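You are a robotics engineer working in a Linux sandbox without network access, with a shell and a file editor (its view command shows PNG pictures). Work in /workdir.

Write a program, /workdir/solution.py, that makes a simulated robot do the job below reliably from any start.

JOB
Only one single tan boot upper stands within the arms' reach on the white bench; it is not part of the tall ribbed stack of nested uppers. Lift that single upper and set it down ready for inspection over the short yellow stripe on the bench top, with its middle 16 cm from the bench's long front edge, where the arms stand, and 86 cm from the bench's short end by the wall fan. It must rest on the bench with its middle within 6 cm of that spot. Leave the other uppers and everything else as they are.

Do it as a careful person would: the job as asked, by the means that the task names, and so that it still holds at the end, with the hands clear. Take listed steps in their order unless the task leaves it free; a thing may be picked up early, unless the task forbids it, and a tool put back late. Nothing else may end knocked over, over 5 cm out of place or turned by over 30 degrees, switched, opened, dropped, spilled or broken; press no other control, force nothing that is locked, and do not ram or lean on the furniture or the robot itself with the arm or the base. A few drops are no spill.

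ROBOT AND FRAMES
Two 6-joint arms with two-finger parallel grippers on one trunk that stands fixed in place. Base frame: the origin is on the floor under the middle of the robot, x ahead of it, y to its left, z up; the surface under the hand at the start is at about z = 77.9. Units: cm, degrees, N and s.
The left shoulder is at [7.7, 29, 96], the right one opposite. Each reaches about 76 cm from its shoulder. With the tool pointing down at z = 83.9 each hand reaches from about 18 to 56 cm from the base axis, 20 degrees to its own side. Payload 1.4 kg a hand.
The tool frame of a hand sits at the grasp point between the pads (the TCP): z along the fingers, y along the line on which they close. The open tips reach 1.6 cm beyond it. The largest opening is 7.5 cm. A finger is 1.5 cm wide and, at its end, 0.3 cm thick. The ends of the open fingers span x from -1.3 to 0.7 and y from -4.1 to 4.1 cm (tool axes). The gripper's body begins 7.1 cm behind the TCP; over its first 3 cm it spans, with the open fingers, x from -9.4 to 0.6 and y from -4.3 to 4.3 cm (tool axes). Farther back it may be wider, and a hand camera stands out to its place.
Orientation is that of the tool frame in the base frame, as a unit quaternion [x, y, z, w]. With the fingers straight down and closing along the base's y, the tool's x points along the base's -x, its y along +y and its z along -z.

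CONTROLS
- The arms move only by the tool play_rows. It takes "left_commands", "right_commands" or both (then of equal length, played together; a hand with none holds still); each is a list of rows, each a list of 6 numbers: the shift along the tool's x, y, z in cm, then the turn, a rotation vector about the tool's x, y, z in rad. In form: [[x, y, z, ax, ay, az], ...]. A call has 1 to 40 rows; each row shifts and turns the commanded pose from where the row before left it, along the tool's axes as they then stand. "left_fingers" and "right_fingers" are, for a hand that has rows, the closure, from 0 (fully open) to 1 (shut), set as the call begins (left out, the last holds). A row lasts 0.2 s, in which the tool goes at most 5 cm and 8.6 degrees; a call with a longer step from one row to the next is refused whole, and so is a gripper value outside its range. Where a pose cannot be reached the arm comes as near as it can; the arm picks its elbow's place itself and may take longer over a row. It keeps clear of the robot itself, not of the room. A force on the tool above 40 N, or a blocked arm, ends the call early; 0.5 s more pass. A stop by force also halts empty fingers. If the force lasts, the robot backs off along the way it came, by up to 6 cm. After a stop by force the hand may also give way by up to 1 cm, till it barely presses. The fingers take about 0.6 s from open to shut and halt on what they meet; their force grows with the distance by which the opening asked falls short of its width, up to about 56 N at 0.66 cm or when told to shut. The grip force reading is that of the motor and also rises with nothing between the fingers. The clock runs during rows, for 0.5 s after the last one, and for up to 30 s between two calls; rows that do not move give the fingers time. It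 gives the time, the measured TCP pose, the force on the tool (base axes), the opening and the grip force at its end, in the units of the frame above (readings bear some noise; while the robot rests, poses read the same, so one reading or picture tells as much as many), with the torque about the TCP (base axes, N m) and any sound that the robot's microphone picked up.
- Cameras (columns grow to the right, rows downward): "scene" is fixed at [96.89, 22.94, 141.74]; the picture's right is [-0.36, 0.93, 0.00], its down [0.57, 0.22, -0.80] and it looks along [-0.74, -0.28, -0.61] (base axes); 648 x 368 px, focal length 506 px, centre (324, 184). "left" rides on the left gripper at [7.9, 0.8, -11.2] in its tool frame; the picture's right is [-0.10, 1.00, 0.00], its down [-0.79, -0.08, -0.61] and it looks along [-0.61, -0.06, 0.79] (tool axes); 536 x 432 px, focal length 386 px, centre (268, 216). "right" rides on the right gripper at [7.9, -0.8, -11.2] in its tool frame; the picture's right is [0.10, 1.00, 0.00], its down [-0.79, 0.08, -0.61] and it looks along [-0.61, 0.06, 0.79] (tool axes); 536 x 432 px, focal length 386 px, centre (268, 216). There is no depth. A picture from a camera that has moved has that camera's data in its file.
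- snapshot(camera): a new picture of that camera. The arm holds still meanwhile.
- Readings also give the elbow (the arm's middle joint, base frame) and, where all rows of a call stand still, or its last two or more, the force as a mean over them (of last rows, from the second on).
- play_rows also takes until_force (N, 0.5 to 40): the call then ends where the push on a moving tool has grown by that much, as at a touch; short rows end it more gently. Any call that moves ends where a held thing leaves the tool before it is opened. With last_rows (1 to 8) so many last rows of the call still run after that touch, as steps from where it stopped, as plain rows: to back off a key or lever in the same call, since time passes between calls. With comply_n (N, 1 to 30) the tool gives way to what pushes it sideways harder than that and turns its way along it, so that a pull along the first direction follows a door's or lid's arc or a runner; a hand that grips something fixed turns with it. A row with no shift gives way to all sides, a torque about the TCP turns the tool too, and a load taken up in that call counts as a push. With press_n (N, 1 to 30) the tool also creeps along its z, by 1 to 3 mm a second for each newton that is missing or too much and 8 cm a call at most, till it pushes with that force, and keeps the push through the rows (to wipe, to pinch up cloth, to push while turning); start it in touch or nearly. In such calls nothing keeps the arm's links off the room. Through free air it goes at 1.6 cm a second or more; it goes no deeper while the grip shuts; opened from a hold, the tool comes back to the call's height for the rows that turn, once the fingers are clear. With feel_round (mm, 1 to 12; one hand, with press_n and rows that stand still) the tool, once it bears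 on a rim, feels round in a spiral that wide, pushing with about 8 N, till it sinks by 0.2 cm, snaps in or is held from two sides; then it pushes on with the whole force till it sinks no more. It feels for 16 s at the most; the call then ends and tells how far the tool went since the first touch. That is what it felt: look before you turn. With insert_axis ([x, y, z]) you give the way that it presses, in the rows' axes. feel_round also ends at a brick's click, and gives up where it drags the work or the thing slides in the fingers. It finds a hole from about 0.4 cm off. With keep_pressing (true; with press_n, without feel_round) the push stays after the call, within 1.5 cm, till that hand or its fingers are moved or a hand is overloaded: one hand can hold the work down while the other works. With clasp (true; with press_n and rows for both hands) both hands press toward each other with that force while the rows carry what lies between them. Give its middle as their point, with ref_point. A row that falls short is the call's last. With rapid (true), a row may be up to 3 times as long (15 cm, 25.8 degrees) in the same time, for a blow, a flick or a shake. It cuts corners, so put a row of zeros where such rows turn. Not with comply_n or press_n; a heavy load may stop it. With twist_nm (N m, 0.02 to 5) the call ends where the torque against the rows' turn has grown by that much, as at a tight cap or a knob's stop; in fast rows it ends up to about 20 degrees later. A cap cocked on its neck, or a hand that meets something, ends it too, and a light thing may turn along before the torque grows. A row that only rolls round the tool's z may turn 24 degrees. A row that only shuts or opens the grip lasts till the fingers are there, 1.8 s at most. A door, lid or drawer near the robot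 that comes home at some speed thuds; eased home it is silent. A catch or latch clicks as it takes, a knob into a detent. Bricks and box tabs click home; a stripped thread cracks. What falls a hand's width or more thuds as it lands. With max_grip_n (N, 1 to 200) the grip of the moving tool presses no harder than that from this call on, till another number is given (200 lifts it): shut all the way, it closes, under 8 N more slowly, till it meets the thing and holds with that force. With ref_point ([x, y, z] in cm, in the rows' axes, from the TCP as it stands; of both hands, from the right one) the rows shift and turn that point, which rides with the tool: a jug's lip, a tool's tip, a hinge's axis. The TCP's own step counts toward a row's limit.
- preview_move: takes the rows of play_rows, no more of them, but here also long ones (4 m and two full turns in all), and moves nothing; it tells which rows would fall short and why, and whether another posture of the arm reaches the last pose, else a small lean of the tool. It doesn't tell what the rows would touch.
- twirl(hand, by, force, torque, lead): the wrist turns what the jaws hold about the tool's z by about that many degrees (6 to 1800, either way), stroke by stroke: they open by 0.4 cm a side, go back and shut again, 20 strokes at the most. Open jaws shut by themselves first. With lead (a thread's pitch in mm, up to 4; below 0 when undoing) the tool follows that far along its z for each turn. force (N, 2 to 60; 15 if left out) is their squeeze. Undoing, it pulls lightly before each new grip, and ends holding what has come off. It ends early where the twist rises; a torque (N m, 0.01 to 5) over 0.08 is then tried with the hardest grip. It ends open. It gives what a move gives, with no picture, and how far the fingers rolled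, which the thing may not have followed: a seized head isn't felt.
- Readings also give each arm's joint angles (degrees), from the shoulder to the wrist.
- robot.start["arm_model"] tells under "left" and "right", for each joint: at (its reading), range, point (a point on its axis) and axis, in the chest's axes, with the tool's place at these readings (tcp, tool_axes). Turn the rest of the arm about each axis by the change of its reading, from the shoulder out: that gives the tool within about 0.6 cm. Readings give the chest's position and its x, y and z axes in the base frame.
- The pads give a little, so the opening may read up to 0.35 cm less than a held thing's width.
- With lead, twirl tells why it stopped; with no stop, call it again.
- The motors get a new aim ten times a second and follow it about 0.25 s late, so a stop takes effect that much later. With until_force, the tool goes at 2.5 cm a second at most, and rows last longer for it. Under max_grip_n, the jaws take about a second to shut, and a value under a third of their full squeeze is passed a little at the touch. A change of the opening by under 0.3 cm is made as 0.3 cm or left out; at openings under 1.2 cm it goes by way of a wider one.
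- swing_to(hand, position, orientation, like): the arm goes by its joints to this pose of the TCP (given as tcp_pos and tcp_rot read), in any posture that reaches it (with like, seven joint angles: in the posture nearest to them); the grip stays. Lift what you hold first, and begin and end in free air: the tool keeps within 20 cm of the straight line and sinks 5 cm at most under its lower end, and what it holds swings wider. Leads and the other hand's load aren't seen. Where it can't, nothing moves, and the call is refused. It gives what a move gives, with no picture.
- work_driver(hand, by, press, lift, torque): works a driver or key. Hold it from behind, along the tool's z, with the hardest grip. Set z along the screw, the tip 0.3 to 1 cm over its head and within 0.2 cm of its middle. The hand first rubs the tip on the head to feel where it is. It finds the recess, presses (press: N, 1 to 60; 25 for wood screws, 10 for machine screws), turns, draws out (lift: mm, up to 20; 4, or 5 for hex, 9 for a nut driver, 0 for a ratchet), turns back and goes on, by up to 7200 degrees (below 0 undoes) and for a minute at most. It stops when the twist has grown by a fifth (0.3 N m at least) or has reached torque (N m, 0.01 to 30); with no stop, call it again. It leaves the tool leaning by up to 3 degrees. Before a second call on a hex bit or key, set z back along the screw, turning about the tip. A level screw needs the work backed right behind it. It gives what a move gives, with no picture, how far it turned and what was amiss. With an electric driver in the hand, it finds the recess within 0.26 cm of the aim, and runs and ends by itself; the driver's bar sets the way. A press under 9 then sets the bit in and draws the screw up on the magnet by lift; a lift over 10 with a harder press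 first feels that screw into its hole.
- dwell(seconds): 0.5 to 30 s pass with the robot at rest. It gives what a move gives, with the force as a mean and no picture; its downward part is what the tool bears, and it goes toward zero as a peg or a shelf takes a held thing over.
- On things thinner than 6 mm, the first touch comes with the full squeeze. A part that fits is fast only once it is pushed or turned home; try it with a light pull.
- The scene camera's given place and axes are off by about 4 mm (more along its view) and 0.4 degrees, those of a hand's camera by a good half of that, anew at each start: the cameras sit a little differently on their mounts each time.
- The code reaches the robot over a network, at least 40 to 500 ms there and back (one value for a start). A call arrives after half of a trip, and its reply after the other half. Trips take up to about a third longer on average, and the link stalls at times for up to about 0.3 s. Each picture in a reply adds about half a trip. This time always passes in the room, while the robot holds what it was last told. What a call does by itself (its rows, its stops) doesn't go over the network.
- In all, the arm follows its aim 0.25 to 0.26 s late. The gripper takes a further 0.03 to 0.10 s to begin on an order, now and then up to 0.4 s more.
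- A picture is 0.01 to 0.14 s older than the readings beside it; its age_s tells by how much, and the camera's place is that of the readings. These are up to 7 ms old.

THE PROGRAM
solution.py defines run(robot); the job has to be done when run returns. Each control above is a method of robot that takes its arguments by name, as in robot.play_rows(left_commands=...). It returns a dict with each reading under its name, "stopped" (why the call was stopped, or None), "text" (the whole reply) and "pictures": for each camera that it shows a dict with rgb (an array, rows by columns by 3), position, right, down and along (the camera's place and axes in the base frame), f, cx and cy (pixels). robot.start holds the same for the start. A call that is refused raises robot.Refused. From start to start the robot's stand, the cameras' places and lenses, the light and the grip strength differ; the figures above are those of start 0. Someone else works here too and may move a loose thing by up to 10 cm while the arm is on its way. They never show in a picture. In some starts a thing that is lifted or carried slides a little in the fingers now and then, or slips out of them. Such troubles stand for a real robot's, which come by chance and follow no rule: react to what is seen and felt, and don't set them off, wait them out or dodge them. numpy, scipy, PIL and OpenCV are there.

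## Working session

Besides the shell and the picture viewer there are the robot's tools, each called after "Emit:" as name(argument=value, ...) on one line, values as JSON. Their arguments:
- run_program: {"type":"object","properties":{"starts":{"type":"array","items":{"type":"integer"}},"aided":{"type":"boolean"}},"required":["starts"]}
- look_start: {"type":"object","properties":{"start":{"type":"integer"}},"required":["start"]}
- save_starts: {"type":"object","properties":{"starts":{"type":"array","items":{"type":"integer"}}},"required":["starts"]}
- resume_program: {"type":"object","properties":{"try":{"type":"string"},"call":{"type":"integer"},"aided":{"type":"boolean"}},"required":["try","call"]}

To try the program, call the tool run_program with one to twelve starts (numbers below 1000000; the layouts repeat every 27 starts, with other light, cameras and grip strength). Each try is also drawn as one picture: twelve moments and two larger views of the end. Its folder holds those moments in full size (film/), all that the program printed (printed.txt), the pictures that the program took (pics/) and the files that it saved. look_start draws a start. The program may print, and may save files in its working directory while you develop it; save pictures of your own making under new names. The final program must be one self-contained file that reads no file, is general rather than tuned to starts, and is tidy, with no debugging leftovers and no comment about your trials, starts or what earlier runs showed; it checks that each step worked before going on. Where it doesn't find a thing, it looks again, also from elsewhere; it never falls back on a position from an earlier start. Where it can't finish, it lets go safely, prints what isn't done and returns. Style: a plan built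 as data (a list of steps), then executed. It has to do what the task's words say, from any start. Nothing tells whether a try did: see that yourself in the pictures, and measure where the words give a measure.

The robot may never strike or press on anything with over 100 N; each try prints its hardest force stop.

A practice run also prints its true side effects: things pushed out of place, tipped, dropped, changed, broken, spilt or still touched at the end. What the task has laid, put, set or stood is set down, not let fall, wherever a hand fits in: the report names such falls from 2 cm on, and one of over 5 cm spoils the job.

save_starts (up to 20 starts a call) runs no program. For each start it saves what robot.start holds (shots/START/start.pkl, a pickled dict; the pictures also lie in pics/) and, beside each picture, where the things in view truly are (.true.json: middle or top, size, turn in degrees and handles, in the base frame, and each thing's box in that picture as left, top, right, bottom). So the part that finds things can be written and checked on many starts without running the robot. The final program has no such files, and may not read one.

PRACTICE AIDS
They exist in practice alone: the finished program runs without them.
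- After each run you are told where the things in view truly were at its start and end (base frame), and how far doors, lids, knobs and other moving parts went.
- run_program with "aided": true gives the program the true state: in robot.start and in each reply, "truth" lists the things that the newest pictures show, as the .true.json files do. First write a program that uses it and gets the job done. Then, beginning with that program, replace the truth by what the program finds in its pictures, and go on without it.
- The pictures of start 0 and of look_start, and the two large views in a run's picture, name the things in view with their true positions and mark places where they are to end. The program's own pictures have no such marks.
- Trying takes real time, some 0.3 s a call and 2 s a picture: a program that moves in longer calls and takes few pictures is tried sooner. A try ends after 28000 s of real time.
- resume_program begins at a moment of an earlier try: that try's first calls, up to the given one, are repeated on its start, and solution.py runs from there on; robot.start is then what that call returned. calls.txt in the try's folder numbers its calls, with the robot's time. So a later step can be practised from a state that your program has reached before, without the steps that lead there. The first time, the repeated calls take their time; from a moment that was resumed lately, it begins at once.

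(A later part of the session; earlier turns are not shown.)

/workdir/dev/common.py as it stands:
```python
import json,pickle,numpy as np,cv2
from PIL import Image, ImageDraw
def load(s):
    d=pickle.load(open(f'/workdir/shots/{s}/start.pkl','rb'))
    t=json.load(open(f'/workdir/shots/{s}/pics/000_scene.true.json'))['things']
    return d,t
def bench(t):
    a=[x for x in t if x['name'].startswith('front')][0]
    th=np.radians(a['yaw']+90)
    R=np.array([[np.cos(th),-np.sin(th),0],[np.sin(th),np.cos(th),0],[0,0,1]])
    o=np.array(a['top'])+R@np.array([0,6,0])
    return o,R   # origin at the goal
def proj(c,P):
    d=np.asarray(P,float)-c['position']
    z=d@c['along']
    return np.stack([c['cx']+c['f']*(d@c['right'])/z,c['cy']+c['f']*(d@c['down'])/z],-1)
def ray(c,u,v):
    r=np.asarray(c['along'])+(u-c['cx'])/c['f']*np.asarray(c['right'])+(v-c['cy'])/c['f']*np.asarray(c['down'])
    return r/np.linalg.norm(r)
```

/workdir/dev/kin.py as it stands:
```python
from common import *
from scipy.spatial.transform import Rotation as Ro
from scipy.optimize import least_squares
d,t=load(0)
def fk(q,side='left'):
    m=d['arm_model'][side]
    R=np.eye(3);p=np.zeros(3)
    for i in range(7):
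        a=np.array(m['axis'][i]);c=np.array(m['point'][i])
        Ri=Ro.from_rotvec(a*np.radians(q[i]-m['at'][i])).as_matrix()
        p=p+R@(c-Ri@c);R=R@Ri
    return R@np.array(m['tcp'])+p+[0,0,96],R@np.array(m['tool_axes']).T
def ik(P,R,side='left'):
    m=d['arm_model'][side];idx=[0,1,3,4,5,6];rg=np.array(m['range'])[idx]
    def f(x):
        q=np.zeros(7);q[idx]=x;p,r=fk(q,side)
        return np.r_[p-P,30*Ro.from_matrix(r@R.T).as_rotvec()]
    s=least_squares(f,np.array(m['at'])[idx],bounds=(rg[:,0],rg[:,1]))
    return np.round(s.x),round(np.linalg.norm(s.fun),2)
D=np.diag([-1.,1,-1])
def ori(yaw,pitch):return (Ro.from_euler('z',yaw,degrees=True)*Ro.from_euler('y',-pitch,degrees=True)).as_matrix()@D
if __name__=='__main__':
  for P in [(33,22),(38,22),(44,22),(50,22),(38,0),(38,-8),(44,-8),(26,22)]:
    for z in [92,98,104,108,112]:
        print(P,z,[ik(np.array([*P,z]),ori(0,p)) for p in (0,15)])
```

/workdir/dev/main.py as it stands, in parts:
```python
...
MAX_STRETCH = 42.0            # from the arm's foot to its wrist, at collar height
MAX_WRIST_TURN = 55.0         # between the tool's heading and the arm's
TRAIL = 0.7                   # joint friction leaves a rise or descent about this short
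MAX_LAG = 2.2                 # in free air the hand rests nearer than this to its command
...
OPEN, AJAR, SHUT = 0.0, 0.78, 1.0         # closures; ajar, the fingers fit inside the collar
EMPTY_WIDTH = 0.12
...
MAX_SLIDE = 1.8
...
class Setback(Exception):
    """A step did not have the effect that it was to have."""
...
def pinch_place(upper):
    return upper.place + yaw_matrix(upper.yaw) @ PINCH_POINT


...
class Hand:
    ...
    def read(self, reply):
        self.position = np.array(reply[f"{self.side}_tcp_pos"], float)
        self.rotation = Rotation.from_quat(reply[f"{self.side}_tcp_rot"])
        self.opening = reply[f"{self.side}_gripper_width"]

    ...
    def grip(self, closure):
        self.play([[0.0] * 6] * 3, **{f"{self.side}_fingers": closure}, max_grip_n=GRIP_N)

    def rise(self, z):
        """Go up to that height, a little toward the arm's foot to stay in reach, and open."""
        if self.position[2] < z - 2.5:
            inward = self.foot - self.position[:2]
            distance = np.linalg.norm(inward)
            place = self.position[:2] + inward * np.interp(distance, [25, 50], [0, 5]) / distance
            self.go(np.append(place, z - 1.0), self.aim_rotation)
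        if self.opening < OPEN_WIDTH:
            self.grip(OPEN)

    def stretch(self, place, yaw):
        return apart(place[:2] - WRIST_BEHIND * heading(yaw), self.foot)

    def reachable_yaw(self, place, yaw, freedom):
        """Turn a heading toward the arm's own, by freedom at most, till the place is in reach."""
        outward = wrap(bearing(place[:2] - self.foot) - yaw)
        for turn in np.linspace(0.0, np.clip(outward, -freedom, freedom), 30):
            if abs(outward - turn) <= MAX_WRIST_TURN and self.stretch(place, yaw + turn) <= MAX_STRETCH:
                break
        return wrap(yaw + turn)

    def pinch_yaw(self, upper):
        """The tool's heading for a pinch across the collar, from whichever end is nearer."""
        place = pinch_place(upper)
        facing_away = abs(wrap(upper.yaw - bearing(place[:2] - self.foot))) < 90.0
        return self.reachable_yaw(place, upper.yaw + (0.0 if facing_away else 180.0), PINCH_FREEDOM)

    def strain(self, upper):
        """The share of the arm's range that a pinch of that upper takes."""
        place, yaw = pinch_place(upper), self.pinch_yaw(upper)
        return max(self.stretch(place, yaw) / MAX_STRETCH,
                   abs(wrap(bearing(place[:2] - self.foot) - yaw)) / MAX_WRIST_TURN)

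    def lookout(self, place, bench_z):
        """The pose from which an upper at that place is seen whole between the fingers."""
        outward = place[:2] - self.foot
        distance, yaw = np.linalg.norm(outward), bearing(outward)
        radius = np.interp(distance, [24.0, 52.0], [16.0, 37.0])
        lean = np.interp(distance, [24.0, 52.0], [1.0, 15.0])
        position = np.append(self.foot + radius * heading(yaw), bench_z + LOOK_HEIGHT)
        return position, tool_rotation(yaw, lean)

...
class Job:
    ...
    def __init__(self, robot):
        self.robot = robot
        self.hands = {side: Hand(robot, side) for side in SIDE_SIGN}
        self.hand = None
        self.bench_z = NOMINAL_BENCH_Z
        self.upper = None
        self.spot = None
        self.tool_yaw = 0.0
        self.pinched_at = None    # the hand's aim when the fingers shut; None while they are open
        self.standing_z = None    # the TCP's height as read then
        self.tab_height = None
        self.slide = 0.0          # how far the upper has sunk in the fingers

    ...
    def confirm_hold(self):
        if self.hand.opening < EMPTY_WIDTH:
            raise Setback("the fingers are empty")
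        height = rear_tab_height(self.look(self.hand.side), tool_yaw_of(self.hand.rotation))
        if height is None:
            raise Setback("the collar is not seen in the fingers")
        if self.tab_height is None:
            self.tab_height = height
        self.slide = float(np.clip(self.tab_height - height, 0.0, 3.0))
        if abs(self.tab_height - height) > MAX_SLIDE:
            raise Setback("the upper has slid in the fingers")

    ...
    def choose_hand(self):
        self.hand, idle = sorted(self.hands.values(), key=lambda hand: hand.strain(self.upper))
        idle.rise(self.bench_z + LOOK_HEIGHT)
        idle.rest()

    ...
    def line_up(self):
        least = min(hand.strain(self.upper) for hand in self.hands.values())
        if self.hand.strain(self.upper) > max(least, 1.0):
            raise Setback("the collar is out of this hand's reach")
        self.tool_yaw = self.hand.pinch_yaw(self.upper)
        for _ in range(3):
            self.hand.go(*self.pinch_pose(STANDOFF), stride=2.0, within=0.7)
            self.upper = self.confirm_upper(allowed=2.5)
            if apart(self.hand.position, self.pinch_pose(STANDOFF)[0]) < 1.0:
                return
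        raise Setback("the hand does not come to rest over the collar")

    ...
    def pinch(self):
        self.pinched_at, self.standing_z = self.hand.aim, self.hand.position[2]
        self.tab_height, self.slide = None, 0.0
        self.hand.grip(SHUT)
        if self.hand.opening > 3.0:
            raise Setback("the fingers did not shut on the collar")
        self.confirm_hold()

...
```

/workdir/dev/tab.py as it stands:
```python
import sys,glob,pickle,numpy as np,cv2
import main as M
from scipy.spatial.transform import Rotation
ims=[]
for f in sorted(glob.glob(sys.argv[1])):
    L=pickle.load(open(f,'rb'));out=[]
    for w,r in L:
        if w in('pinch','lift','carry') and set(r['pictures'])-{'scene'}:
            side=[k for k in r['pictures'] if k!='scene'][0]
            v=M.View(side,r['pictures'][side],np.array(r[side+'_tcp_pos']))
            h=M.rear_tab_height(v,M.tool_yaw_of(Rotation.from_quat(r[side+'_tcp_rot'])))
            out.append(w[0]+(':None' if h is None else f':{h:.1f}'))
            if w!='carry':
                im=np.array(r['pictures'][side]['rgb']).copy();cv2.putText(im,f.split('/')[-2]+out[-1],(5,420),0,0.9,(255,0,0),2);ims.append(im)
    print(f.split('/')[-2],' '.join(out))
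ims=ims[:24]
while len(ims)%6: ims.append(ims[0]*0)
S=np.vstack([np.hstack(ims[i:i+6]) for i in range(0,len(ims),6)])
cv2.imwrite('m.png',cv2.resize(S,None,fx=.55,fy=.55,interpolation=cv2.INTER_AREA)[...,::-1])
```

```bash
cd /workdir && sed -E 's/ None mid/ m/; s/\(1 is at the shoulder\)//' runs/012_start28/notes.txt | cut -c1-150 | sed -n 14,52p; echo; sed -E 's/ None mid/ m/; s/\(1 is at the shoulder\)//' runs/012_start31/notes.txt | cut -c1-190 | sed -n 6,50p; cd dev; python3 tab.py '../runs/012_start[23][81]/log.pkl'
```

```text
check_place left 62.8 [31.48, -0.5, 101.45] 1.7 0.0 m [ 1.1 -0.3  6.6] low [0.1 0.1 0.1 0.1] []
check_place left 64.4 [31.46, -0.44, 101.42] 7.46 0.1 m [ 1.1 -0.3  6.6] low [0.1 0.1 0.1 0.1] []
check_place left 67.0 [30.25, 5.93, 102.42] 7.46 0.1 m [ 1.1 -0.3  6.6] low [0.1 0.1 0.1 0.1] []
back_off left 68.9 [30.25, 5.94, 102.42] 7.46 0.0 m [ 1.1 -0.3  6.6] low [0.1 0.1 0.1 0.1] []
choose_hand left 71.7 [24.24, 32.01, 101.96] 7.46 0.1 m [ 1.1 -0.3  6.6] low [0.1 0.1 0.1 0.1] []
survey_upper right 73.9 [29.36, -13.9, 102.88] 7.5 0.1 m [ 1.1 -0.3  6.6] low [0.1 0.1 0.1 0.1] []
line_up right 76.9 [34.78, -5.95, 97.94] 7.5 0.0 m [ 1.1 -0.3  6.6] low [0.1 0.1 0.1 0.1] []
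line_up right 77.9 [35.93, -5.81, 98.23] 7.5 0.0 m [ 1.1 -0.3  6.6] low [0.1 0.1 0.1 0.1] []
straddle right 80.1 [39.86, -5.89, 91.49] 7.5 0.0 m [ 1.1 -0.3  6.6] low [0.1 0.1 0.1 0.1] []
pinch right 86.1 [40.04, -5.78, 91.17] 0.61 25.6 m [1.4 0.3 6.9] low [0.1 1.3 0.5 0.2] []
lift right 88.0 [39.62, -6.32, 94.86] 0.59 23.4 m [ 0.9 -0.6 10.3] low [2.4 4.2 3.8 4.4] []
back_off right 90.6 [40.72, -5.36, 91.61] 0.59 23.3 m [2.2 0.7 7.4] low [0.1 1.6 1.4 1.4] []
back_off right 92.2 [40.32, -5.63, 90.77] 7.46 0.0 m [1.9 0.2 6.6] low [0.1 0.1 0.1 0.1] []
back_off right 94.6 [35.0, -5.86, 98.95] 7.46 0.0 m [ 1.4 -0.2  6.6] low [0.1 0.1 0.1 0.1] []
choose_hand left 95.6 [24.2, 32.02, 101.96] 7.46 0.0 m [ 1.4 -0.2  6.6] low [0.1 0.1 0.1 0.1] []
survey_upper right 96.6 [33.21, -7.31, 101.08] 7.46 0.1 m [ 1.4 -0.2  6.6] low [0.1 0.1 0.1 0.1] []
survey_upper right 99.0 [30.82, -13.58, 102.13] 7.46 0.1 m [ 1.4 -0.2  6.6] low [0.1 0.1 0.1 0.1] []
line_up right 102.7 [35.68, -4.75, 98.25] 7.46 0.1 m [ 1.4 -0.2  6.6] low [0.1 0.1 0.1 0.1] []
line_up right 103.7 [36.74, -4.58, 98.35] 7.46 0.0 m [ 1.4 -0.2  6.6] low [0.1 0.1 0.1 0.1] []
straddle right 106.0 [39.91, -5.67, 91.42] 7.46 0.1 m [ 1.4 -0.2  6.6] low [0.1 0.1 0.1 0.1] []
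pinch right 111.9 [40.12, -5.52, 91.43] 0.65 23.2 m [1.8 0.3 7. ] low [0.1 1.2 0.6 0.3] []
lift right 113.9 [39.63, -5.98, 94.82] 0.61 22.3 m [ 1.2 -0.5 10.1] low [2.3 4.4 3.6 4.1] []
back_off right 116.5 [40.95, -4.92, 91.73] 0.59 21.4 m [2.6 0.8 7.4] low [0.1 1.8 1.3 1.3] []
back_off right 118.1 [40.4, -5.32, 90.69] 7.5 0.3 m [2.2 0.3 6.6] low [0.1 0.1 0.1 0.1] []
back_off right 120.4 [35.23, -4.29, 99.02] 7.5 0.0 m [1.7 0.  6.6] low [0.1 0.1 0.1 0.1] []
choose_hand right 121.6 [33.25, -5.95, 101.06] 7.5 0.2 m [1.7 0.  6.6] low [0.1 0.1 0.1 0.1] []
choose_hand right 124.4 [24.04, -32.05, 101.93] 7.5 0.1 m [1.7 0.  6.6] low [0.1 0.1 0.1 0.1] []
survey_upper left 127.4 [31.22, 4.02, 102.36] 7.46 0.1 m [1.7 0.  6.6] low [0.1 0.1 0.1 0.1] []
line_up left 130.0 [35.88, -3.16, 99.13] 7.46 0.0 m [1.7 0.  6.6] low [0.1 0.1 0.1 0.1] []
straddle left 132.4 [39.2, -5.5, 92.4] 7.46 0.1 m [1.6 0.  6.6] low [0.1 0.1 0.1 0.1] []
pinch left 138.6 [39.57, -5.71, 92.29] 0.63 23.1 m [ 2.  -0.6  6.9] low [0.1 1.1 0.5 0.2] []
lift left 140.5 [39.12, -5.17, 95.43] 0.59 20.7 m [ 1.3 -0.2  9.6] low [1.5 4.  3.1 3.4] []
carry left 142.5 [38.37, -3.31, 96.03] 0.59 21.8 m [ 1.4  2.7 10.5] low [2.8 5.2 3.5 4.3] []
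set_down left 144.9 [38.9, -3.93, 92.81] 0.59 22.2 m [1.9 1.8 7.4] low [0.6 0.4 0.6 0.6] []
let_go left 147.3 [38.8, -3.9, 93.16] 7.48 0.0 m [1.7 1.6 6.6] low [0.1 0.1 0.1 0.1] []
withdraw left 149.5 [34.06, -3.47, 99.76] 7.48 0.1 m [1.6 1.8 6.6] low [0.1 0.1 0.1 0.1] []
check_place left 150.7 [31.9, -0.86, 101.84] 7.48 0.0 m [1.6 1.8 6.6] low [0.1 0.1 0.1 0.1] []
check_place left 153.3 [29.9, 5.35, 102.63] 7.48 0.0 m [1.6 1.8 6.6] low [0.1 0.1 0.1 0.1] []
stand_clear left 157.0 [24.36, 31.94, 101.84] 7.48 0.1 m [1.6 1.8 6.6] low [0.1 0.1 0.1 0.1] []

choose_hand right 52.8 [24.33, -31.94, 102.07] 7.5 0.0 m [ 3.8 15.2  6.7] low [0.1 0.1 0.1 0.1] []
survey_upper left 53.8 [31.68, 20.61, 100.71] 7.5 0.0 m [ 3.8 15.2  6.7] low [0.1 0.1 0.1 0.1] []
survey_upper left 55.8 [28.19, 23.28, 102.07] 7.5 0.0 m [ 3.8 15.2  6.7] low [0.1 0.1 0.1 0.1] []
survey_upper left 58.8 [33.75, 17.36, 102.14] 7.5 0.0 m [ 3.8 15.2  6.7] low [0.1 0.1 0.1 0.1] []
back_off left 61.6 [33.76, 17.36, 102.15] 7.5 0.1 m [ 3.8 15.2  6.7] low [0.1 0.1 0.1 0.1] []
choose_hand left 64.0 [24.18, 32.09, 102.1] 7.5 0.1 m [ 3.8 15.2  6.7] low [0.1 0.1 0.1 0.1] []
survey_upper right 67.5 [31.04, -2.99, 101.76] 7.5 0.1 m [ 3.8 15.2  6.7] low [0.1 0.1 0.1 0.1] []
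line_up right 72.4 [42.34, 8.5, 98.34] 7.5 0.1 m [ 3.8 15.2  6.7] low [0.1 0.1 0.1 0.1] ["row 9 (row 9: the arm can't take that pose from this posture; short by 0.7 cm and 0.0 degrees)"]
line_up right 73.7 [42.44, 8.6, 97.33] 7.5 0.1 m [ 3.8 15.2  6.7] low [0.1 0.1 0.1 0.1] []
straddle right 76.6 [44.24, 11.14, 90.32] 7.5 0.1 m [ 3.9 15.4  6.7] low [0.1 0.1 0.1 0.1] []
pinch right 83.2 [44.53, 11.66, 90.24] 0.43 26.4 m [ 4.2 16.   7.1] low [0.2 0.1 1.9 0.5] []
lift right 85.3 [44.45, 11.53, 90.83] 0.43 25.8 m [ 4.2 15.8  7.4] low [0.5 0.2 1.7 0.9] ["row 4 (row 4: the arm can't take that pose from this posture; short by 1.0 cm and 1.0 degrees)"]
back_off right 86.7 [43.82, 11.01, 89.36] 0.43 25.8 m [ 4.3 15.5  7.7] low [1.6 0.2 2.2 0.7] []
back_off right 89.1 [44.37, 11.59, 90.06] 7.5 0.1 m [ 3.6 15.8  6.7] low [0.1 0.1 0.1 0.2] []
back_off right 92.0 [41.15, 7.64, 99.62] 7.5 0.1 m [ 3.4 15.7  6.7] low [0.1 0.1 0.1 0.1] []
choose_hand left 93.6 [24.19, 32.09, 102.1] 7.5 0.1 m [ 3.4 15.7  6.7] low [0.1 0.1 0.1 0.1] []
survey_upper right 95.6 [31.06, -2.86, 102.82] 7.5 0.1 m [ 3.4 15.7  6.7] low [0.1 0.1 0.1 0.1] []
line_up right 100.2 [41.55, 9.15, 99.69] 7.5 0.0 m [ 3.4 15.7  6.7] low [0.1 0.1 0.1 0.1] []
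line_up right 101.3 [41.4, 9.19, 98.04] 7.5 0.1 m [ 3.4 15.7  6.7] low [0.1 0.1 0.1 0.1] ["row 1 (row 1: the arm can't take that pose from this posture; short by 0.8 cm and 1.0 degrees)"]
line_up right 102.3 [41.64, 9.21, 97.79] 7.5 0.1 m [ 3.4 15.7  6.7] low [0.1 0.1 0.1 0.1] []
straddle right 104.9 [43.77, 11.38, 92.33] 7.5 0.0 m [ 3.3 15.8  6.7] low [0.1 0.1 0.1 0.1] ["row 6 (row 6: the arm can't take that pose from this posture; short by 1.3 cm and 0.0 degrees)"]
straddle right 106.2 [43.45, 11.66, 90.55] 7.5 0.0 m [ 3.3 15.8  6.7] low [0.1 0.1 0.1 0.1] ["row 2 (row 2: the arm can't take that pose from this posture; short by 0.9 cm and 0.0 degrees)"]
straddle right 107.3 [43.73, 11.92, 90.7] 7.5 0.0 m [ 3.4 15.7  6.7] low [0.1 0.1 0.1 0.1] ["row 1 (row 1: the arm can't take that pose from this posture; short by 0.9 cm and 1.0 degrees)"]
pinch right 113.8 [44.0, 12.24, 91.17] 0.43 27.2 m [ 3.8 16.2  7.3] low [0.4 0.1 1.5 0.9] []
lift right 116.4 [43.29, 11.39, 93.52] 0.43 26.5 m [ 3.3 15.1  9.5] low [2.9 1.2 4.  3. ] ["row 6 (row 6: the arm can't take that pose from this posture; short by 1.0 cm and 0.0 degrees)"]
lift right 117.8 [43.68, 11.8, 95.38] 0.43 26.5 m [ 3.9 15.7 11.5] low [5.5 4.  6.1 4.5] []
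carry right 119.4 [43.72, 11.53, 96.65] 0.43 26.4 m [ 3.8 15.2 12.1] low [6.1 4.5 6.7 5.1] ['row 1 (row 1: joint 3 at its end ; short by 0.8 cm and 2.0 degrees)']
back_off right 120.8 [42.98, 10.79, 92.55] 0.43 26.7 m [ 2.9 14.   8.1] low [1.2 0.1 2.1 2. ] ['row 3 (row 3: joint 3 at its end ; short by 0.7 cm and 0.0 degrees)']
back_off right 122.2 [43.11, 10.95, 92.6] 0.43 26.2 m [ 3.1 14.2  8.2] low [1.3 0.1 2.3 2. ] []
back_off right 123.4 [43.14, 10.96, 92.5] 0.43 26.4 m [ 3.1 14.2  8.1] low [1.3 0.1 2.2 1.9] ['row 2 (row 2: joint 3 at its end ; short by 0.5 cm and 0.0 degrees)']
back_off right 124.7 [43.31, 11.09, 91.98] 0.43 26.8 m [ 3.3 14.4  7.6] low [0.9 0.1 1.6 1.5] []
back_off right 126.5 [43.47, 11.19, 91.97] 7.5 0.0 m [ 3.3 15.   6.7] low [0.1 0.1 0.1 0.1] []
back_off right 128.1 [43.24, 10.96, 91.94] 7.5 0.0 m [ 3.3 15.   6.7] low [0.1 0.1 0.1 0.1] ['row 1 (row 1: joint 3 at its end ; short by 0.7 cm and 0.0 degrees)']
choose_hand left 129.1 [24.18, 32.09, 102.1] 7.5 0.0 m [ 3.3 15.   6.7] low [0.1 0.1 0.1 0.1] []
survey_upper right 130.5 [42.51, 10.07, 93.49] 7.5 0.0 m [ 3.3 15.   6.7] low [0.1 0.1 0.1 0.1] ['row 2 (row 2: joint 3 at its end ; short by 2.6 cm and 0.0 degrees)']
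survey_upper right 131.5 [42.28, 9.82, 93.39] 7.5 0.1 m [ 3.3 15.   6.7] low [0.1 0.1 0.1 0.1] ['row 1 (row 1: joint 3 at its end ; short by 1.9 cm and 1.0 degrees)']
survey_upper right 135.4 [42.07, 9.83, 94.28] 7.5 0.0 m [ 3.3 15.   6.7] low [0.1 0.1 0.1 0.1] ['row 1 (row 1: joint 3 at its end ; short by 1.9 cm and 1.0 degrees)']
survey_upper right 139.1 [41.91, 9.44, 94.45] 7.5 0.1 m [ 3.3 15.   6.7] low [0.1 0.1 0.1 0.1] ['row 1 (row 1: joint 3 at its end ; short by 2.0 cm and 1.0 degrees)']
survey_upper right 143.4 [41.77, 9.3, 94.62] 7.5 0.1 m [ 3.3 15.   6.7] low [0.1 0.1 0.1 0.1] ['row 1 (row 1: joint 3 at its end ; short by 2.0 cm and 1.0 degrees)']
back_off right 149.5 [40.96, 8.27, 101.58] 7.5 0.1 m [ 3.3 15.   6.7] low [0.1 0.1 0.1 0.1] []
back_off right 150.6 [40.92, 8.2, 101.46] 7.5 0.1 m [ 3.3 15.   6.7] low [0.1 0.1 0.1 0.1] ["row 1 (row 1: the arm can't take that pose from this posture; short by 0.9 cm and 3.0 degrees)"]
back_off right 151.6 [40.87, 8.19, 101.43] 7.5 0.1 m [ 3.3 15.   6.7] low [0.1 0.1 0.1 0.1] ["row 1 (row 1: the arm can't take that pose from this posture; short by 0.5 cm and 2.0 degrees)"]
choose_hand left 156.6 [24.18, 32.09, 102.1] 7.5 0.2 m [ 3.3 15.   6.7] low [0.1 0.1 0.1 0.1] []
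survey_upper right 158.6 [30.49, -2.36, 101.87] 7.5 0.0 m [ 3.3 15.   6.7] low [0.1 0.1 0.1 0.1] []
line_up right 163.4 [40.17, 7.83, 97.12] 7.5 0.0 m [ 3.3 15.   6.7] low [0.1 0.1 0.1 0.1] []
012_start21 p:3.5 l:4.6 c:-0.1 p:3.3 l:4.6 c:4.5 c:4.5
012_start28 p:2.8 l:2.7 c:2.6 c:2.6 c:2.6 p:2.0 l:4.5 p:2.0 l:4.5 p:4.7 l:4.4 c:4.3
012_start31 p:5.4 p:4.9 l:4.8 p:6.3 l:6.2 c:6.2 c:6.2
```

View /workdir/dev/m.png

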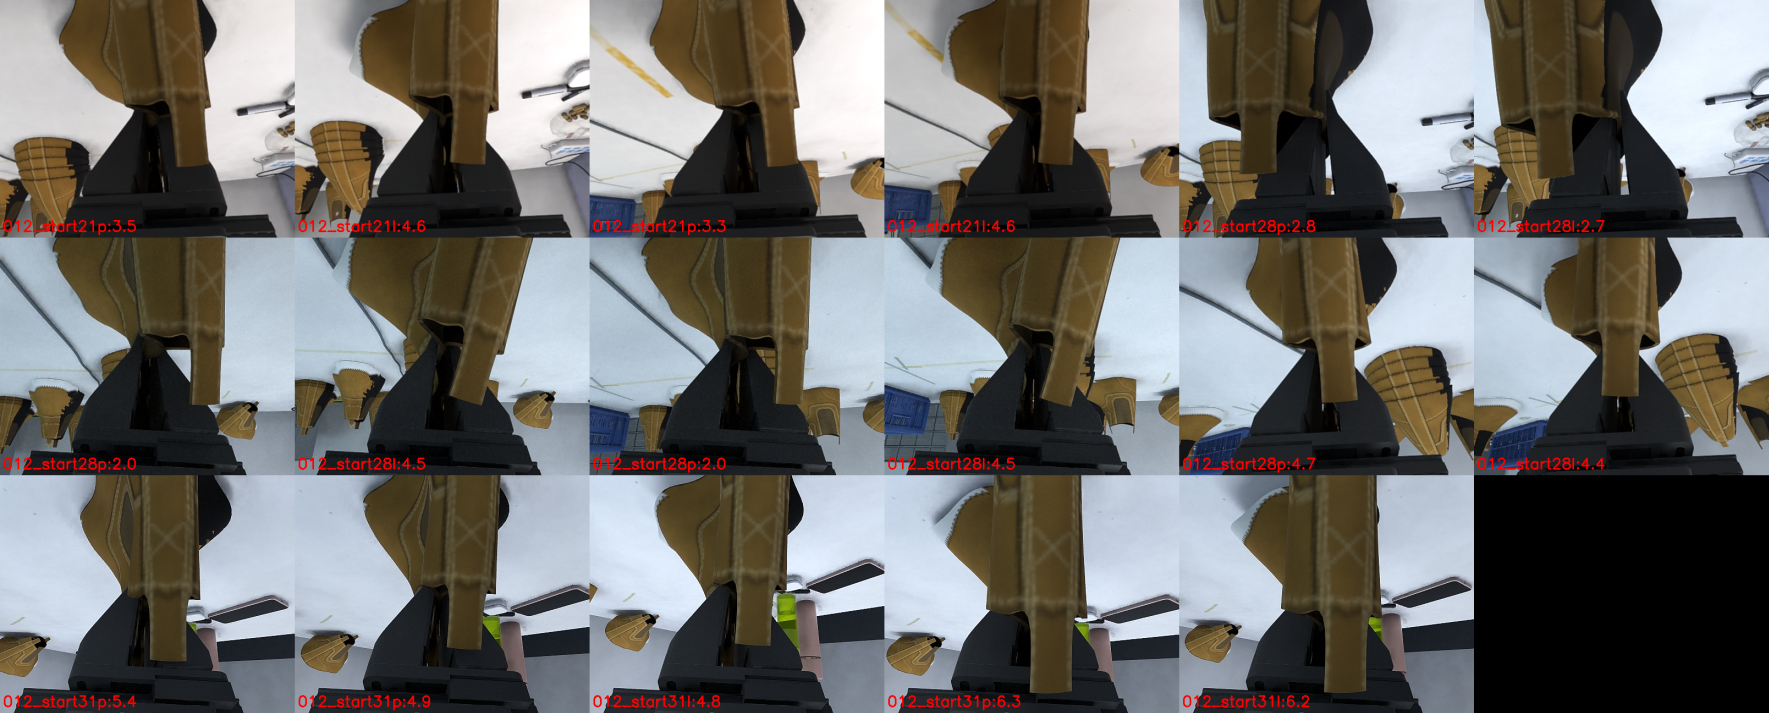

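```bash
cd /workdir/dev && cat > reach2.py <<'E'
from kin import *
print(d['arm_model']['left']['range'])
for dist in (22,28,35,42,48):
    row=[]
    for turn in (-90,-75,-60,-45,0,45,60,75,90):
        b=-20;yaw=b+turn;h=np.array([np.cos(np.radians(yaw)),np.sin(np.radians(yaw))])
        p=np.array([6,30])+dist*np.array([np.cos(np.radians(b)),np.sin(np.radians(b))])
        e=max(ik(np.array([*(p-3.5*h),98.5]),ori(yaw,25))[1],ik(np.array([*p,91]),ori(yaw,25))[1],ik(np.array([*p,96.5]),ori(yaw,29))[1])
        row.append(f"{turn}:{e:.1f}({np.linalg.norm(p-13*h-[6,30]):.0f})")
    print(dist,' '.join(row))
E
python3 reach2.py
```

```text
[[-148.0, 173.0], [-88.0, 118.0], [0.0, 0.0], [2.0, 175.0], [-88.0, 88.0], [2.0, 178.0], [-118.0, 118.0]]
22 -90:0.0(26) -75:0.0(22) -60:0.0(19) -45:0.0(16) 0:0.0(9) 45:0.0(16) 60:0.0(19) 75:0.0(22) 90:0.0(26)
28 -90:0.0(31) -75:0.0(28) -60:0.0(24) -45:0.0(21) 0:0.0(15) 45:0.0(21) 60:0.0(24) 75:0.0(28) 90:0.0(31)
35 -90:0.0(37) -75:0.0(34) -60:0.0(31) -45:0.0(27) 0:0.0(22) 45:0.0(27) 60:0.0(31) 75:0.0(34) 90:0.0(37)
42 -90:1.3(44) -75:0.0(41) -60:0.0(37) -45:0.0(34) 0:0.0(29) 45:0.0(34) 60:0.0(37) 75:0.0(41) 90:1.3(44)
48 -90:3.7(50) -75:1.4(46) -60:0.0(43) -45:0.0(40) 0:0.0(35) 45:0.0(40) 60:0.0(43) 75:1.4(46) 90:3.7(50)
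```

```bash
cd /workdir/dev && python3 - <<'E'
s=open('main.py').read()
def rep(a,b):
    global s
    assert s.count(a)==1,(s.count(a),a)
    s=s.replace(a,b)
rep('''MAX_WRIST_TURN = 55.0         # between the tool's heading and the arm's
''','')
rep('if abs(outward - turn) <= MAX_WRIST_TURN and self.stretch','if self.stretch')
a=s.index('    def strain(self');b=s.index('    def lookout')
s=s[:a]+'''    def pinch_stretch(self, upper):
        return self.stretch(pinch_place(upper), self.pinch_yaw(upper))

'''+s[b:]
rep('''self.foot))) < 90.0
''','''self.foot))) < 100.0
''')
rep('''        self.hand, idle = sorted(self.hands.values(), key=lambda hand: hand.strain(self.upper))
''','''        self.hand, idle = sorted(self.hands.values(), key=lambda h: h.pinch_stretch(self.upper))
''')
rep('''        least = min(hand.strain(self.upper) for hand in self.hands.values())
        if self.hand.strain(self.upper) > max(least, 1.0):
''','''        least = min(hand.pinch_stretch(self.upper) for hand in self.hands.values())
        if self.hand.pinch_stretch(self.upper) > max(least, MAX_STRETCH):
''')
rep('''z - 1.0), self.aim_rotation)
''','''z - 1.0), self.aim_rotation, within=3.0)
''')
rep('''        if self.hand.opening < EMPTY_WIDTH:
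            raise Setback("the fingers are empty")
''','''        if self.hand.opening < max(EMPTY_WIDTH, 0.45 * self.pinch_width):
            raise Setback("the collar is not felt in the fingers")
''')
rep('''        if self.tab_height is None:
            self.tab_height = height
        self.slide = float(np.clip(self.tab_height - height, 0.0, 3.0))
        if abs(self.tab_height - height) > MAX_SLIDE:
''','''        self.tab_height = max(self.tab_height, height)
        self.slide = min(self.tab_height - height, 3.0)
        if self.slide > MAX_SLIDE:
''')
rep('''        self.tab_height = None
''','''        self.pinch_width = 0.0
        self.tab_height = 0.0
''')
rep('''        self.tab_height, self.slide = None, 0.0
        self.hand.grip(SHUT)
        if self.hand.opening > 3.0:
''','''        self.tab_height = self.slide = 0.0
        self.hand.grip(SHUT)
        self.pinch_width = self.hand.opening
        if self.pinch_width > 3.0:
''')
open('main.py','w').write(s)
E
cd .. && cp dev/main.py solution.py && python3 -m py_compile solution.py && (python3 -m pyflakes solution.py 2>&1 | head); awk 'length>100{print FILENAME": "FNR}' solution.py; grep -n "truth\|open(\|strain" solution.py; echo built
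```

```text
python3.13: No module named pyflakes
solution.py: 611
built
```

Emit:
run_program(starts=[100,101,102,103,104,105,106,107,108,109,110,111])

```text
start 100: the program ran to its end; ended at 40 s after 34 calls; force stops 0; side effects: none; picture: runs/013_start100/film.png
truly, at the start (base frame, cm): single boot upper from the front edge middle [40.9, 23.2, 85.1]; front bench area top [43.8, -5.3, 78.4], turned -86.0 degrees; leather offcut middle [39.4, -39.2, 78.5], turned -96.0 degrees; leather offcut middle [44.5, -37.0, 78.5], turned -96.0 degrees; tie cord middle [65.3, -13.2, 77.8]
truly, at the end (base frame, cm): single boot upper from the front edge middle [43.8, 1.0, 85.1]; front bench area top [43.8, -5.3, 78.4], turned -86.0 degrees; leather offcut middle [39.4, -39.2, 78.5], turned -96.0 degrees; leather offcut middle [44.5, -37.0, 78.5], turned -96.0 degrees; mobile phone middle [47.0, 56.9, 78.9], turned -70.0 degrees
truly, parts that move: earbud case lid turns from 0 (shut) to 105 (open) degrees: -0 at the start, -0 to -0 on the way, -0 at the end
Done: the upper stands 0.4 cm from the spot.

start 101: the program ran to its end; ended at 48 s after 34 calls; force stops 0; side effects: none; picture: runs/013_start101/film.png
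truly, at the start (base frame, cm): single boot upper from the front edge middle [41.9, 17.2, 85.0]; front bench area top [40.5, -11.4, 78.4], turned -95.0 degrees; leather offcut middle [36.2, -42.9, 78.4], turned -105.0 degrees; leather offcut middle [30.9, -44.3, 78.4], turned -105.0 degrees; tie cord middle [60.5, -22.5, 77.7]
truly, at the end (base frame, cm): single boot upper from the front edge middle [41.8, -4.2, 85.0]; front bench area top [40.5, -11.4, 78.4], turned -95.0 degrees; leather offcut middle [30.9, -44.3, 78.4], turned -105.0 degrees; leather offcut middle [36.2, -42.9, 78.4], turned -105.0 degrees; mobile phone middle [53.2, 49.6, 78.8], turned -79.0 degrees; tie cord middle [60.5, -22.5, 77.7]
truly, parts that move: earbud case lid turns from 0 (shut) to 105 (open) degrees: -0 at the start, -0 to -0 on the way, -0 at the end
Done: the upper stands 0.6 cm from the spot.

start 102: the program ran to its end; ended at 52 s after 34 calls; force stops 0; side effects: none; picture: runs/013_start102/film.png
truly, at the start (base frame, cm): single boot upper from the front edge middle [42.1, 19.6, 84.7]; front bench area top [42.4, -9.1, 78.1], turned -92.0 degrees; leather offcut middle [40.1, -40.8, 78.2], turned -102.0 degrees; tie cord middle [63.0, -19.0, 77.4]
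truly, at the end (base frame, cm): single boot upper from the front edge middle [42.1, -1.9, 84.7]; front bench area top [42.4, -9.1, 78.1], turned -92.0 degrees; leather offcut middle [34.9, -42.5, 78.2], turned -102.0 degrees; leather offcut middle [40.1, -40.8, 78.2], turned -102.0 degrees
truly, parts that move: earbud case lid turns from 0 (shut) to 105 (open) degrees: -0 at the start, -0 to -0 on the way, -0 at the end
Done: the upper stands 0.6 cm from the spot.

start 103: the program ran to its end; ended at 42 s after 34 calls; force stops 0; side effects: none; picture: runs/013_start103/film.png
truly, at the start (base frame, cm): single boot upper from the front edge middle [35.4, 22.9, 84.9]; front bench area top [39.4, -4.0, 78.3], turned -84.0 degrees; leather offcut middle [41.3, -35.7, 78.4], turned -94.0 degrees; leather offcut middle [36.3, -38.1, 78.4], turned -94.0 degrees; tie cord middle [61.1, -11.1, 77.6]
truly, at the end (base frame, cm): single boot upper from the front edge middle [38.6, 3.7, 84.9]; front bench area top [39.4, -4.0, 78.3], turned -84.0 degrees; leather offcut middle [36.3, -38.1, 78.4], turned -94.0 degrees; leather offcut middle [41.3, -35.7, 78.4], turned -94.0 degrees
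truly, parts that move: earbud case lid turns from 0 (shut) to 105 (open) degrees: -0 at the start, -0 to -0 on the way, -0 at the end
Done: the upper stands 0.6 cm from the spot.

start 104: the program ran to its end; ended at 39 s after 34 calls; force stops 0; side effects: none; picture: runs/013_start104/film.png
truly, at the start (base frame, cm): single boot upper from the front edge middle [40.2, 22.8, 84.2]; front bench area top [41.0, -5.9, 77.6], turned -91.0 degrees; leather offcut middle [39.2, -37.6, 77.6], turned -101.0 degrees; leather offcut middle [34.0, -39.4, 77.6], turned -101.0 degrees; tie cord middle [61.8, -15.4, 76.9]
truly, at the end (base frame, cm): single boot upper from the front edge middle [44.6, -0.1, 84.2]; front bench area top [41.0, -5.9, 77.6], turned -91.0 degrees; leather offcut middle [34.0, -39.4, 77.6], turned -101.0 degrees; leather offcut middle [39.2, -37.6, 77.6], turned -101.0 degrees; mobile phone middle [48.8, 56.0, 78.0], turned -75.0 degrees
truly, parts that move: earbud case lid turns from 0 (shut) to 105 (open) degrees: -0 at the start, -0 to -0 on the way, -0 at the end
Done: the upper stands 1.2 cm from the spot.

start 105: the program ran to its end; ended at 43 s after 33 calls; force stops 0; side effects: none; picture: runs/013_start105/film.png
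truly, at the start (base frame, cm): single boot upper from the front edge middle [38.2, 24.9, 85.4]; front bench area top [41.5, -3.6, 78.7], turned -86.0 degrees; tie cord middle [63.0, -11.3, 78.1]
truly, at the end (base frame, cm): single boot upper from the front edge middle [42.2, 3.8, 85.4]; front bench area top [41.5, -3.6, 78.7], turned -86.0 degrees; leather offcut middle [37.4, -37.6, 78.8], turned -96.0 degrees; leather offcut middle [42.4, -35.3, 78.8], turned -96.0 degrees; earbud case lid middle [54.9, 53.4, 80.5], turned to -0.0 degrees (shut 0.0, open 105.0)
truly, parts that move: earbud case lid turns from 0 (shut) to 105 (open) degrees: -0 at the start, -0 to -0 on the way, -0 at the end
Done: the upper stands 1.1 cm from the spot.

start 106: the program ran to its end; ended at 52 s after 34 calls; force stops 0; side effects: none; picture: runs/013_start106/film.png
truly, at the start (base frame, cm): single boot upper from the front edge middle [40.6, 21.7, 85.1]; front bench area top [41.1, -7.0, 78.5], turned -91.0 degrees; leather offcut middle [39.1, -38.6, 78.6], turned -101.0 degrees; leather offcut middle [33.9, -40.4, 78.6], turned -101.0 degrees; tie cord middle [61.9, -16.7, 77.8]
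truly, at the end (base frame, cm): single boot upper from the front edge middle [40.4, 0.2, 85.1]; front bench area top [41.1, -7.0, 78.5], turned -91.0 degrees; leather offcut middle [33.9, -40.4, 78.6], turned -101.0 degrees; leather offcut middle [39.1, -38.6, 78.6], turned -101.0 degrees; mobile phone middle [49.5, 54.8, 79.0], turned -75.0 degrees
truly, parts that move: earbud case lid turns from 0 (shut) to 105 (open) degrees: -0 at the start, -0 to -0 on the way, -0 at the end
Done: the upper stands 0.5 cm from the spot.

start 107: the program ran to its end; ended at 52 s after 34 calls; force stops 0; side effects: none; picture: runs/013_start107/film.png
truly, at the start (base frame, cm): single boot upper from the front edge middle [38.7, 22.0, 83.7]; front bench area top [38.8, -6.7, 77.1], turned -92.0 degrees; leather offcut middle [36.3, -38.3, 77.2], turned -102.0 degrees; tie cord middle [59.4, -16.7, 76.4]; leather offcut middle [31.1, -40.0, 77.2], turned -102.0 degrees
truly, at the end (base frame, cm): single boot upper from the front edge middle [39.8, -0.8, 83.7]; front bench area top [38.8, -6.7, 77.1], turned -92.0 degrees; leather offcut middle [31.1, -40.0, 77.2], turned -102.0 degrees; leather offcut middle [36.3, -38.3, 77.2], turned -102.0 degrees
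truly, parts that move: earbud case lid turns from 0 (shut) to 105 (open) degrees: -0 at the start, -0 to -0 on the way, -0 at the end
Done: the upper stands 1.8 cm from the spot.

start 108: the program ran to its end; ended at 41 s after 33 calls; force stops 0; side effects: none; picture: runs/013_start108/film.png
truly, at the start (base frame, cm): single boot upper from the front edge middle [42.6, 24.8, 84.8]; front bench area top [44.1, -3.9, 78.1], turned -89.0 degrees; leather offcut middle [37.9, -37.6, 78.2], turned -99.0 degrees; leather offcut middle [43.1, -35.6, 78.2], turned -99.0 degrees
truly, at the end (base frame, cm): single boot upper from the front edge middle [44.6, 2.6, 84.8]; front bench area top [44.1, -3.9, 78.1], turned -89.0 degrees; leather offcut middle [37.9, -37.6, 78.2], turned -99.0 degrees; leather offcut middle [43.1, -35.6, 78.2], turned -99.0 degrees
truly, parts that move: earbud case lid turns from 0 (shut) to 105 (open) degrees: -0 at the start, -0 to -0 on the way, -0 at the end
Done: the upper stands 0.2 cm from the spot.

start 109: the program ran to its end; ended at 45 s after 32 calls; force stops 0; side effects: none; picture: runs/013_start109/film.png
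truly, at the start (base frame, cm): single boot upper from the front edge middle [37.5, 17.4, 83.7]; front bench area top [39.2, -11.2, 77.1], turned -89.0 degrees; leather offcut middle [38.5, -42.9, 77.2], turned -99.0 degrees; tie cord middle [60.3, -20.0, 76.4]
truly, at the end (base frame, cm): single boot upper from the front edge middle [40.0, -3.1, 83.7]; front bench area top [39.2, -11.2, 77.1], turned -89.0 degrees; leather offcut middle [33.3, -44.9, 77.2], turned -99.0 degrees; leather offcut middle [38.5, -42.9, 77.2], turned -99.0 degrees
truly, parts that move: earbud case lid turns from 0 (shut) to 105 (open) degrees: -0 at the start, -0 to -0 on the way, -0 at the end
Done: the upper stands 0.4 cm from the spot.

start 110: the program ran to its end; ended at 46 s after 34 calls; force stops 0; side effects: none; picture: runs/013_start110/film.png
truly, at the start (base frame, cm): single boot upper from the front edge middle [37.9, 23.0, 85.4]; front bench area top [39.1, -5.6, 78.7], turned -90.0 degrees; tie cord middle [60.1, -14.8, 78.1]
truly, at the end (base frame, cm): single boot upper from the front edge middle [38.5, 0.7, 85.4]; front bench area top [39.1, -5.6, 78.7], turned -90.0 degrees; leather offcut middle [32.7, -39.2, 78.8], turned -100.0 degrees; leather offcut middle [37.9, -37.3, 78.8], turned -100.0 degrees; mobile phone middle [46.0, 56.3, 79.2], turned -74.0 degrees; earbud case lid middle [56.5, 50.3, 80.5], turned to -0.0 degrees (shut 0.0, open 105.0); earbud case middle [56.5, 50.3, 79.4], turned -90.0 degrees
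truly, parts that move: earbud case lid turns from 0 (shut) to 105 (open) degrees: -0 at the start, -0 to -0 on the way, -0 at the end
Done: the upper stands 0.6 cm from the spot.

start 111: the program ran to its end; ended at 48 s after 33 calls; force stops 0; side effects: none; picture: runs/013_start111/film.png
truly, at the start (base frame, cm): single boot upper from the front edge middle [44.7, 23.2, 84.7]; front bench area top [44.1, -5.5, 78.0], turned -94.0 degrees; leather offcut middle [35.5, -38.6, 78.1], turned -104.0 degrees; leather offcut middle [40.7, -37.0, 78.1], turned -104.0 degrees; tie cord middle [64.4, -16.0, 77.4]
truly, at the end (base frame, cm): single boot upper from the front edge middle [44.8, -0.2, 84.7]; front bench area top [44.1, -5.5, 78.0], turned -94.0 degrees; leather offcut middle [35.5, -38.6, 78.1], turned -104.0 degrees; leather offcut middle [40.7, -37.0, 78.1], turned -104.0 degrees
truly, parts that move: earbud case lid turns from 0 (shut) to 105 (open) degrees: -0 at the start, -0 to -0 on the way, -0 at the end
Done: the upper stands 0.7 cm from the spot.
```

View /workdir/runs/013_start104/film.png

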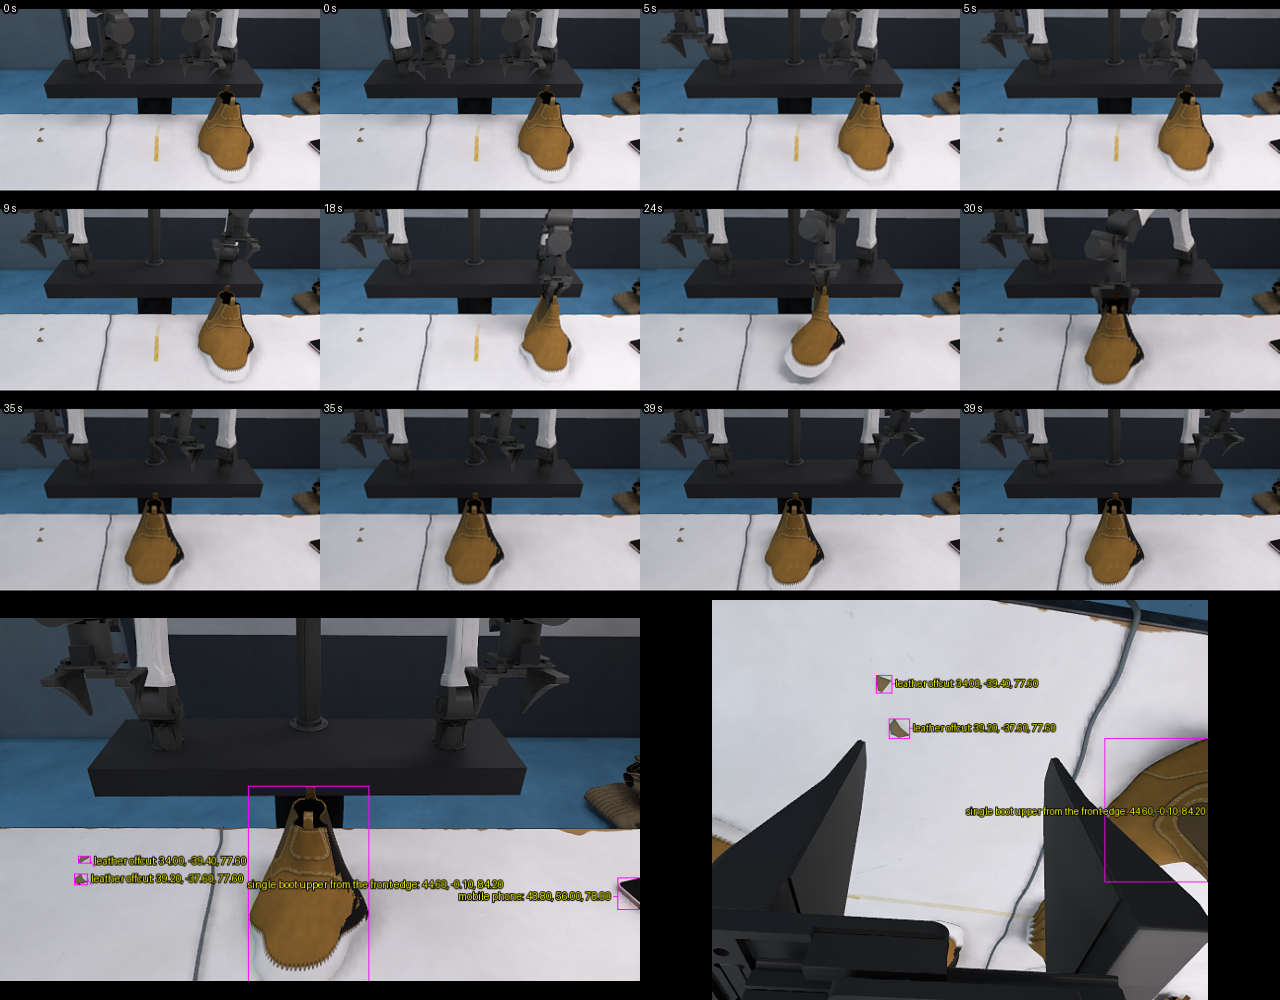

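```bash
cd /workdir && ls runs/013_start104/pics; cat runs/013_start104/calls.txt | cut -c1-160 | head -40; cat runs/013_start104/pics/$(ls runs/013_start104/pics | grep json | tail -1)
```

```text
000_left.json
000_left.png
000_right.json
000_right.png
000_scene.json
000_scene.png
001_scene.json
001_scene.png
002_left.json
002_left.png
003_right.json
003_right.png
009_left.json
009_left.png
010_scene.json
010_scene.png
011_left.json
011_left.png
013_left.json
013_left.png
015_left.json
015_left.png
018_left.json
018_left.png
020_left.json
020_left.png
022_left.json
022_left.png
025_left.json
025_left.png
027_left.json
027_left.png
031_left.json
031_left.png
033_left.json
033_left.png
037_left.json
037_left.png
039_scene.json
039_scene.png
1 0.1 s snapshot
2 0.2 s snapshot
3 0.4 s snapshot
4 3.3 s play_rows
5 5.5 s play_rows
6 6.4 s play_rows
7 7.8 s play_rows
8 7.9 s snapshot
9 9.1 s snapshot
10 9.2 s snapshot
11 10.9 s play_rows
12 11.0 s snapshot
13 13.1 s play_rows
14 13.2 s snapshot
15 18.0 s play_rows
16 18.1 s snapshot
17 19.9 s play_rows
18 20.0 s snapshot
19 21.9 s play_rows
20 21.9 s snapshot
21 23.8 s play_rows
22 23.9 s snapshot
23 25.7 s play_rows
24 25.8 s snapshot
25 28.1 s play_rows
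26 29.6 s play_rows
27 29.7 s snapshot
28 31.9 s play_rows
29 32.0 s snapshot
30 33.1 s play_rows
31 35.3 s play_rows
32 35.3 s snapshot
33 39.2 s play_rows
34 39.3 s snapshot
{"position": [102.26, 0.8, 133.19], "right": [0.0103, 0.9999, 0.0], "down": [0.5468, -0.0056, -0.8373], "along": [-0.8372, 0.0086, -0.5468], "f": 505.5, "cx": 324.0, "cy": 184.0, "age_s": 0.104}
```

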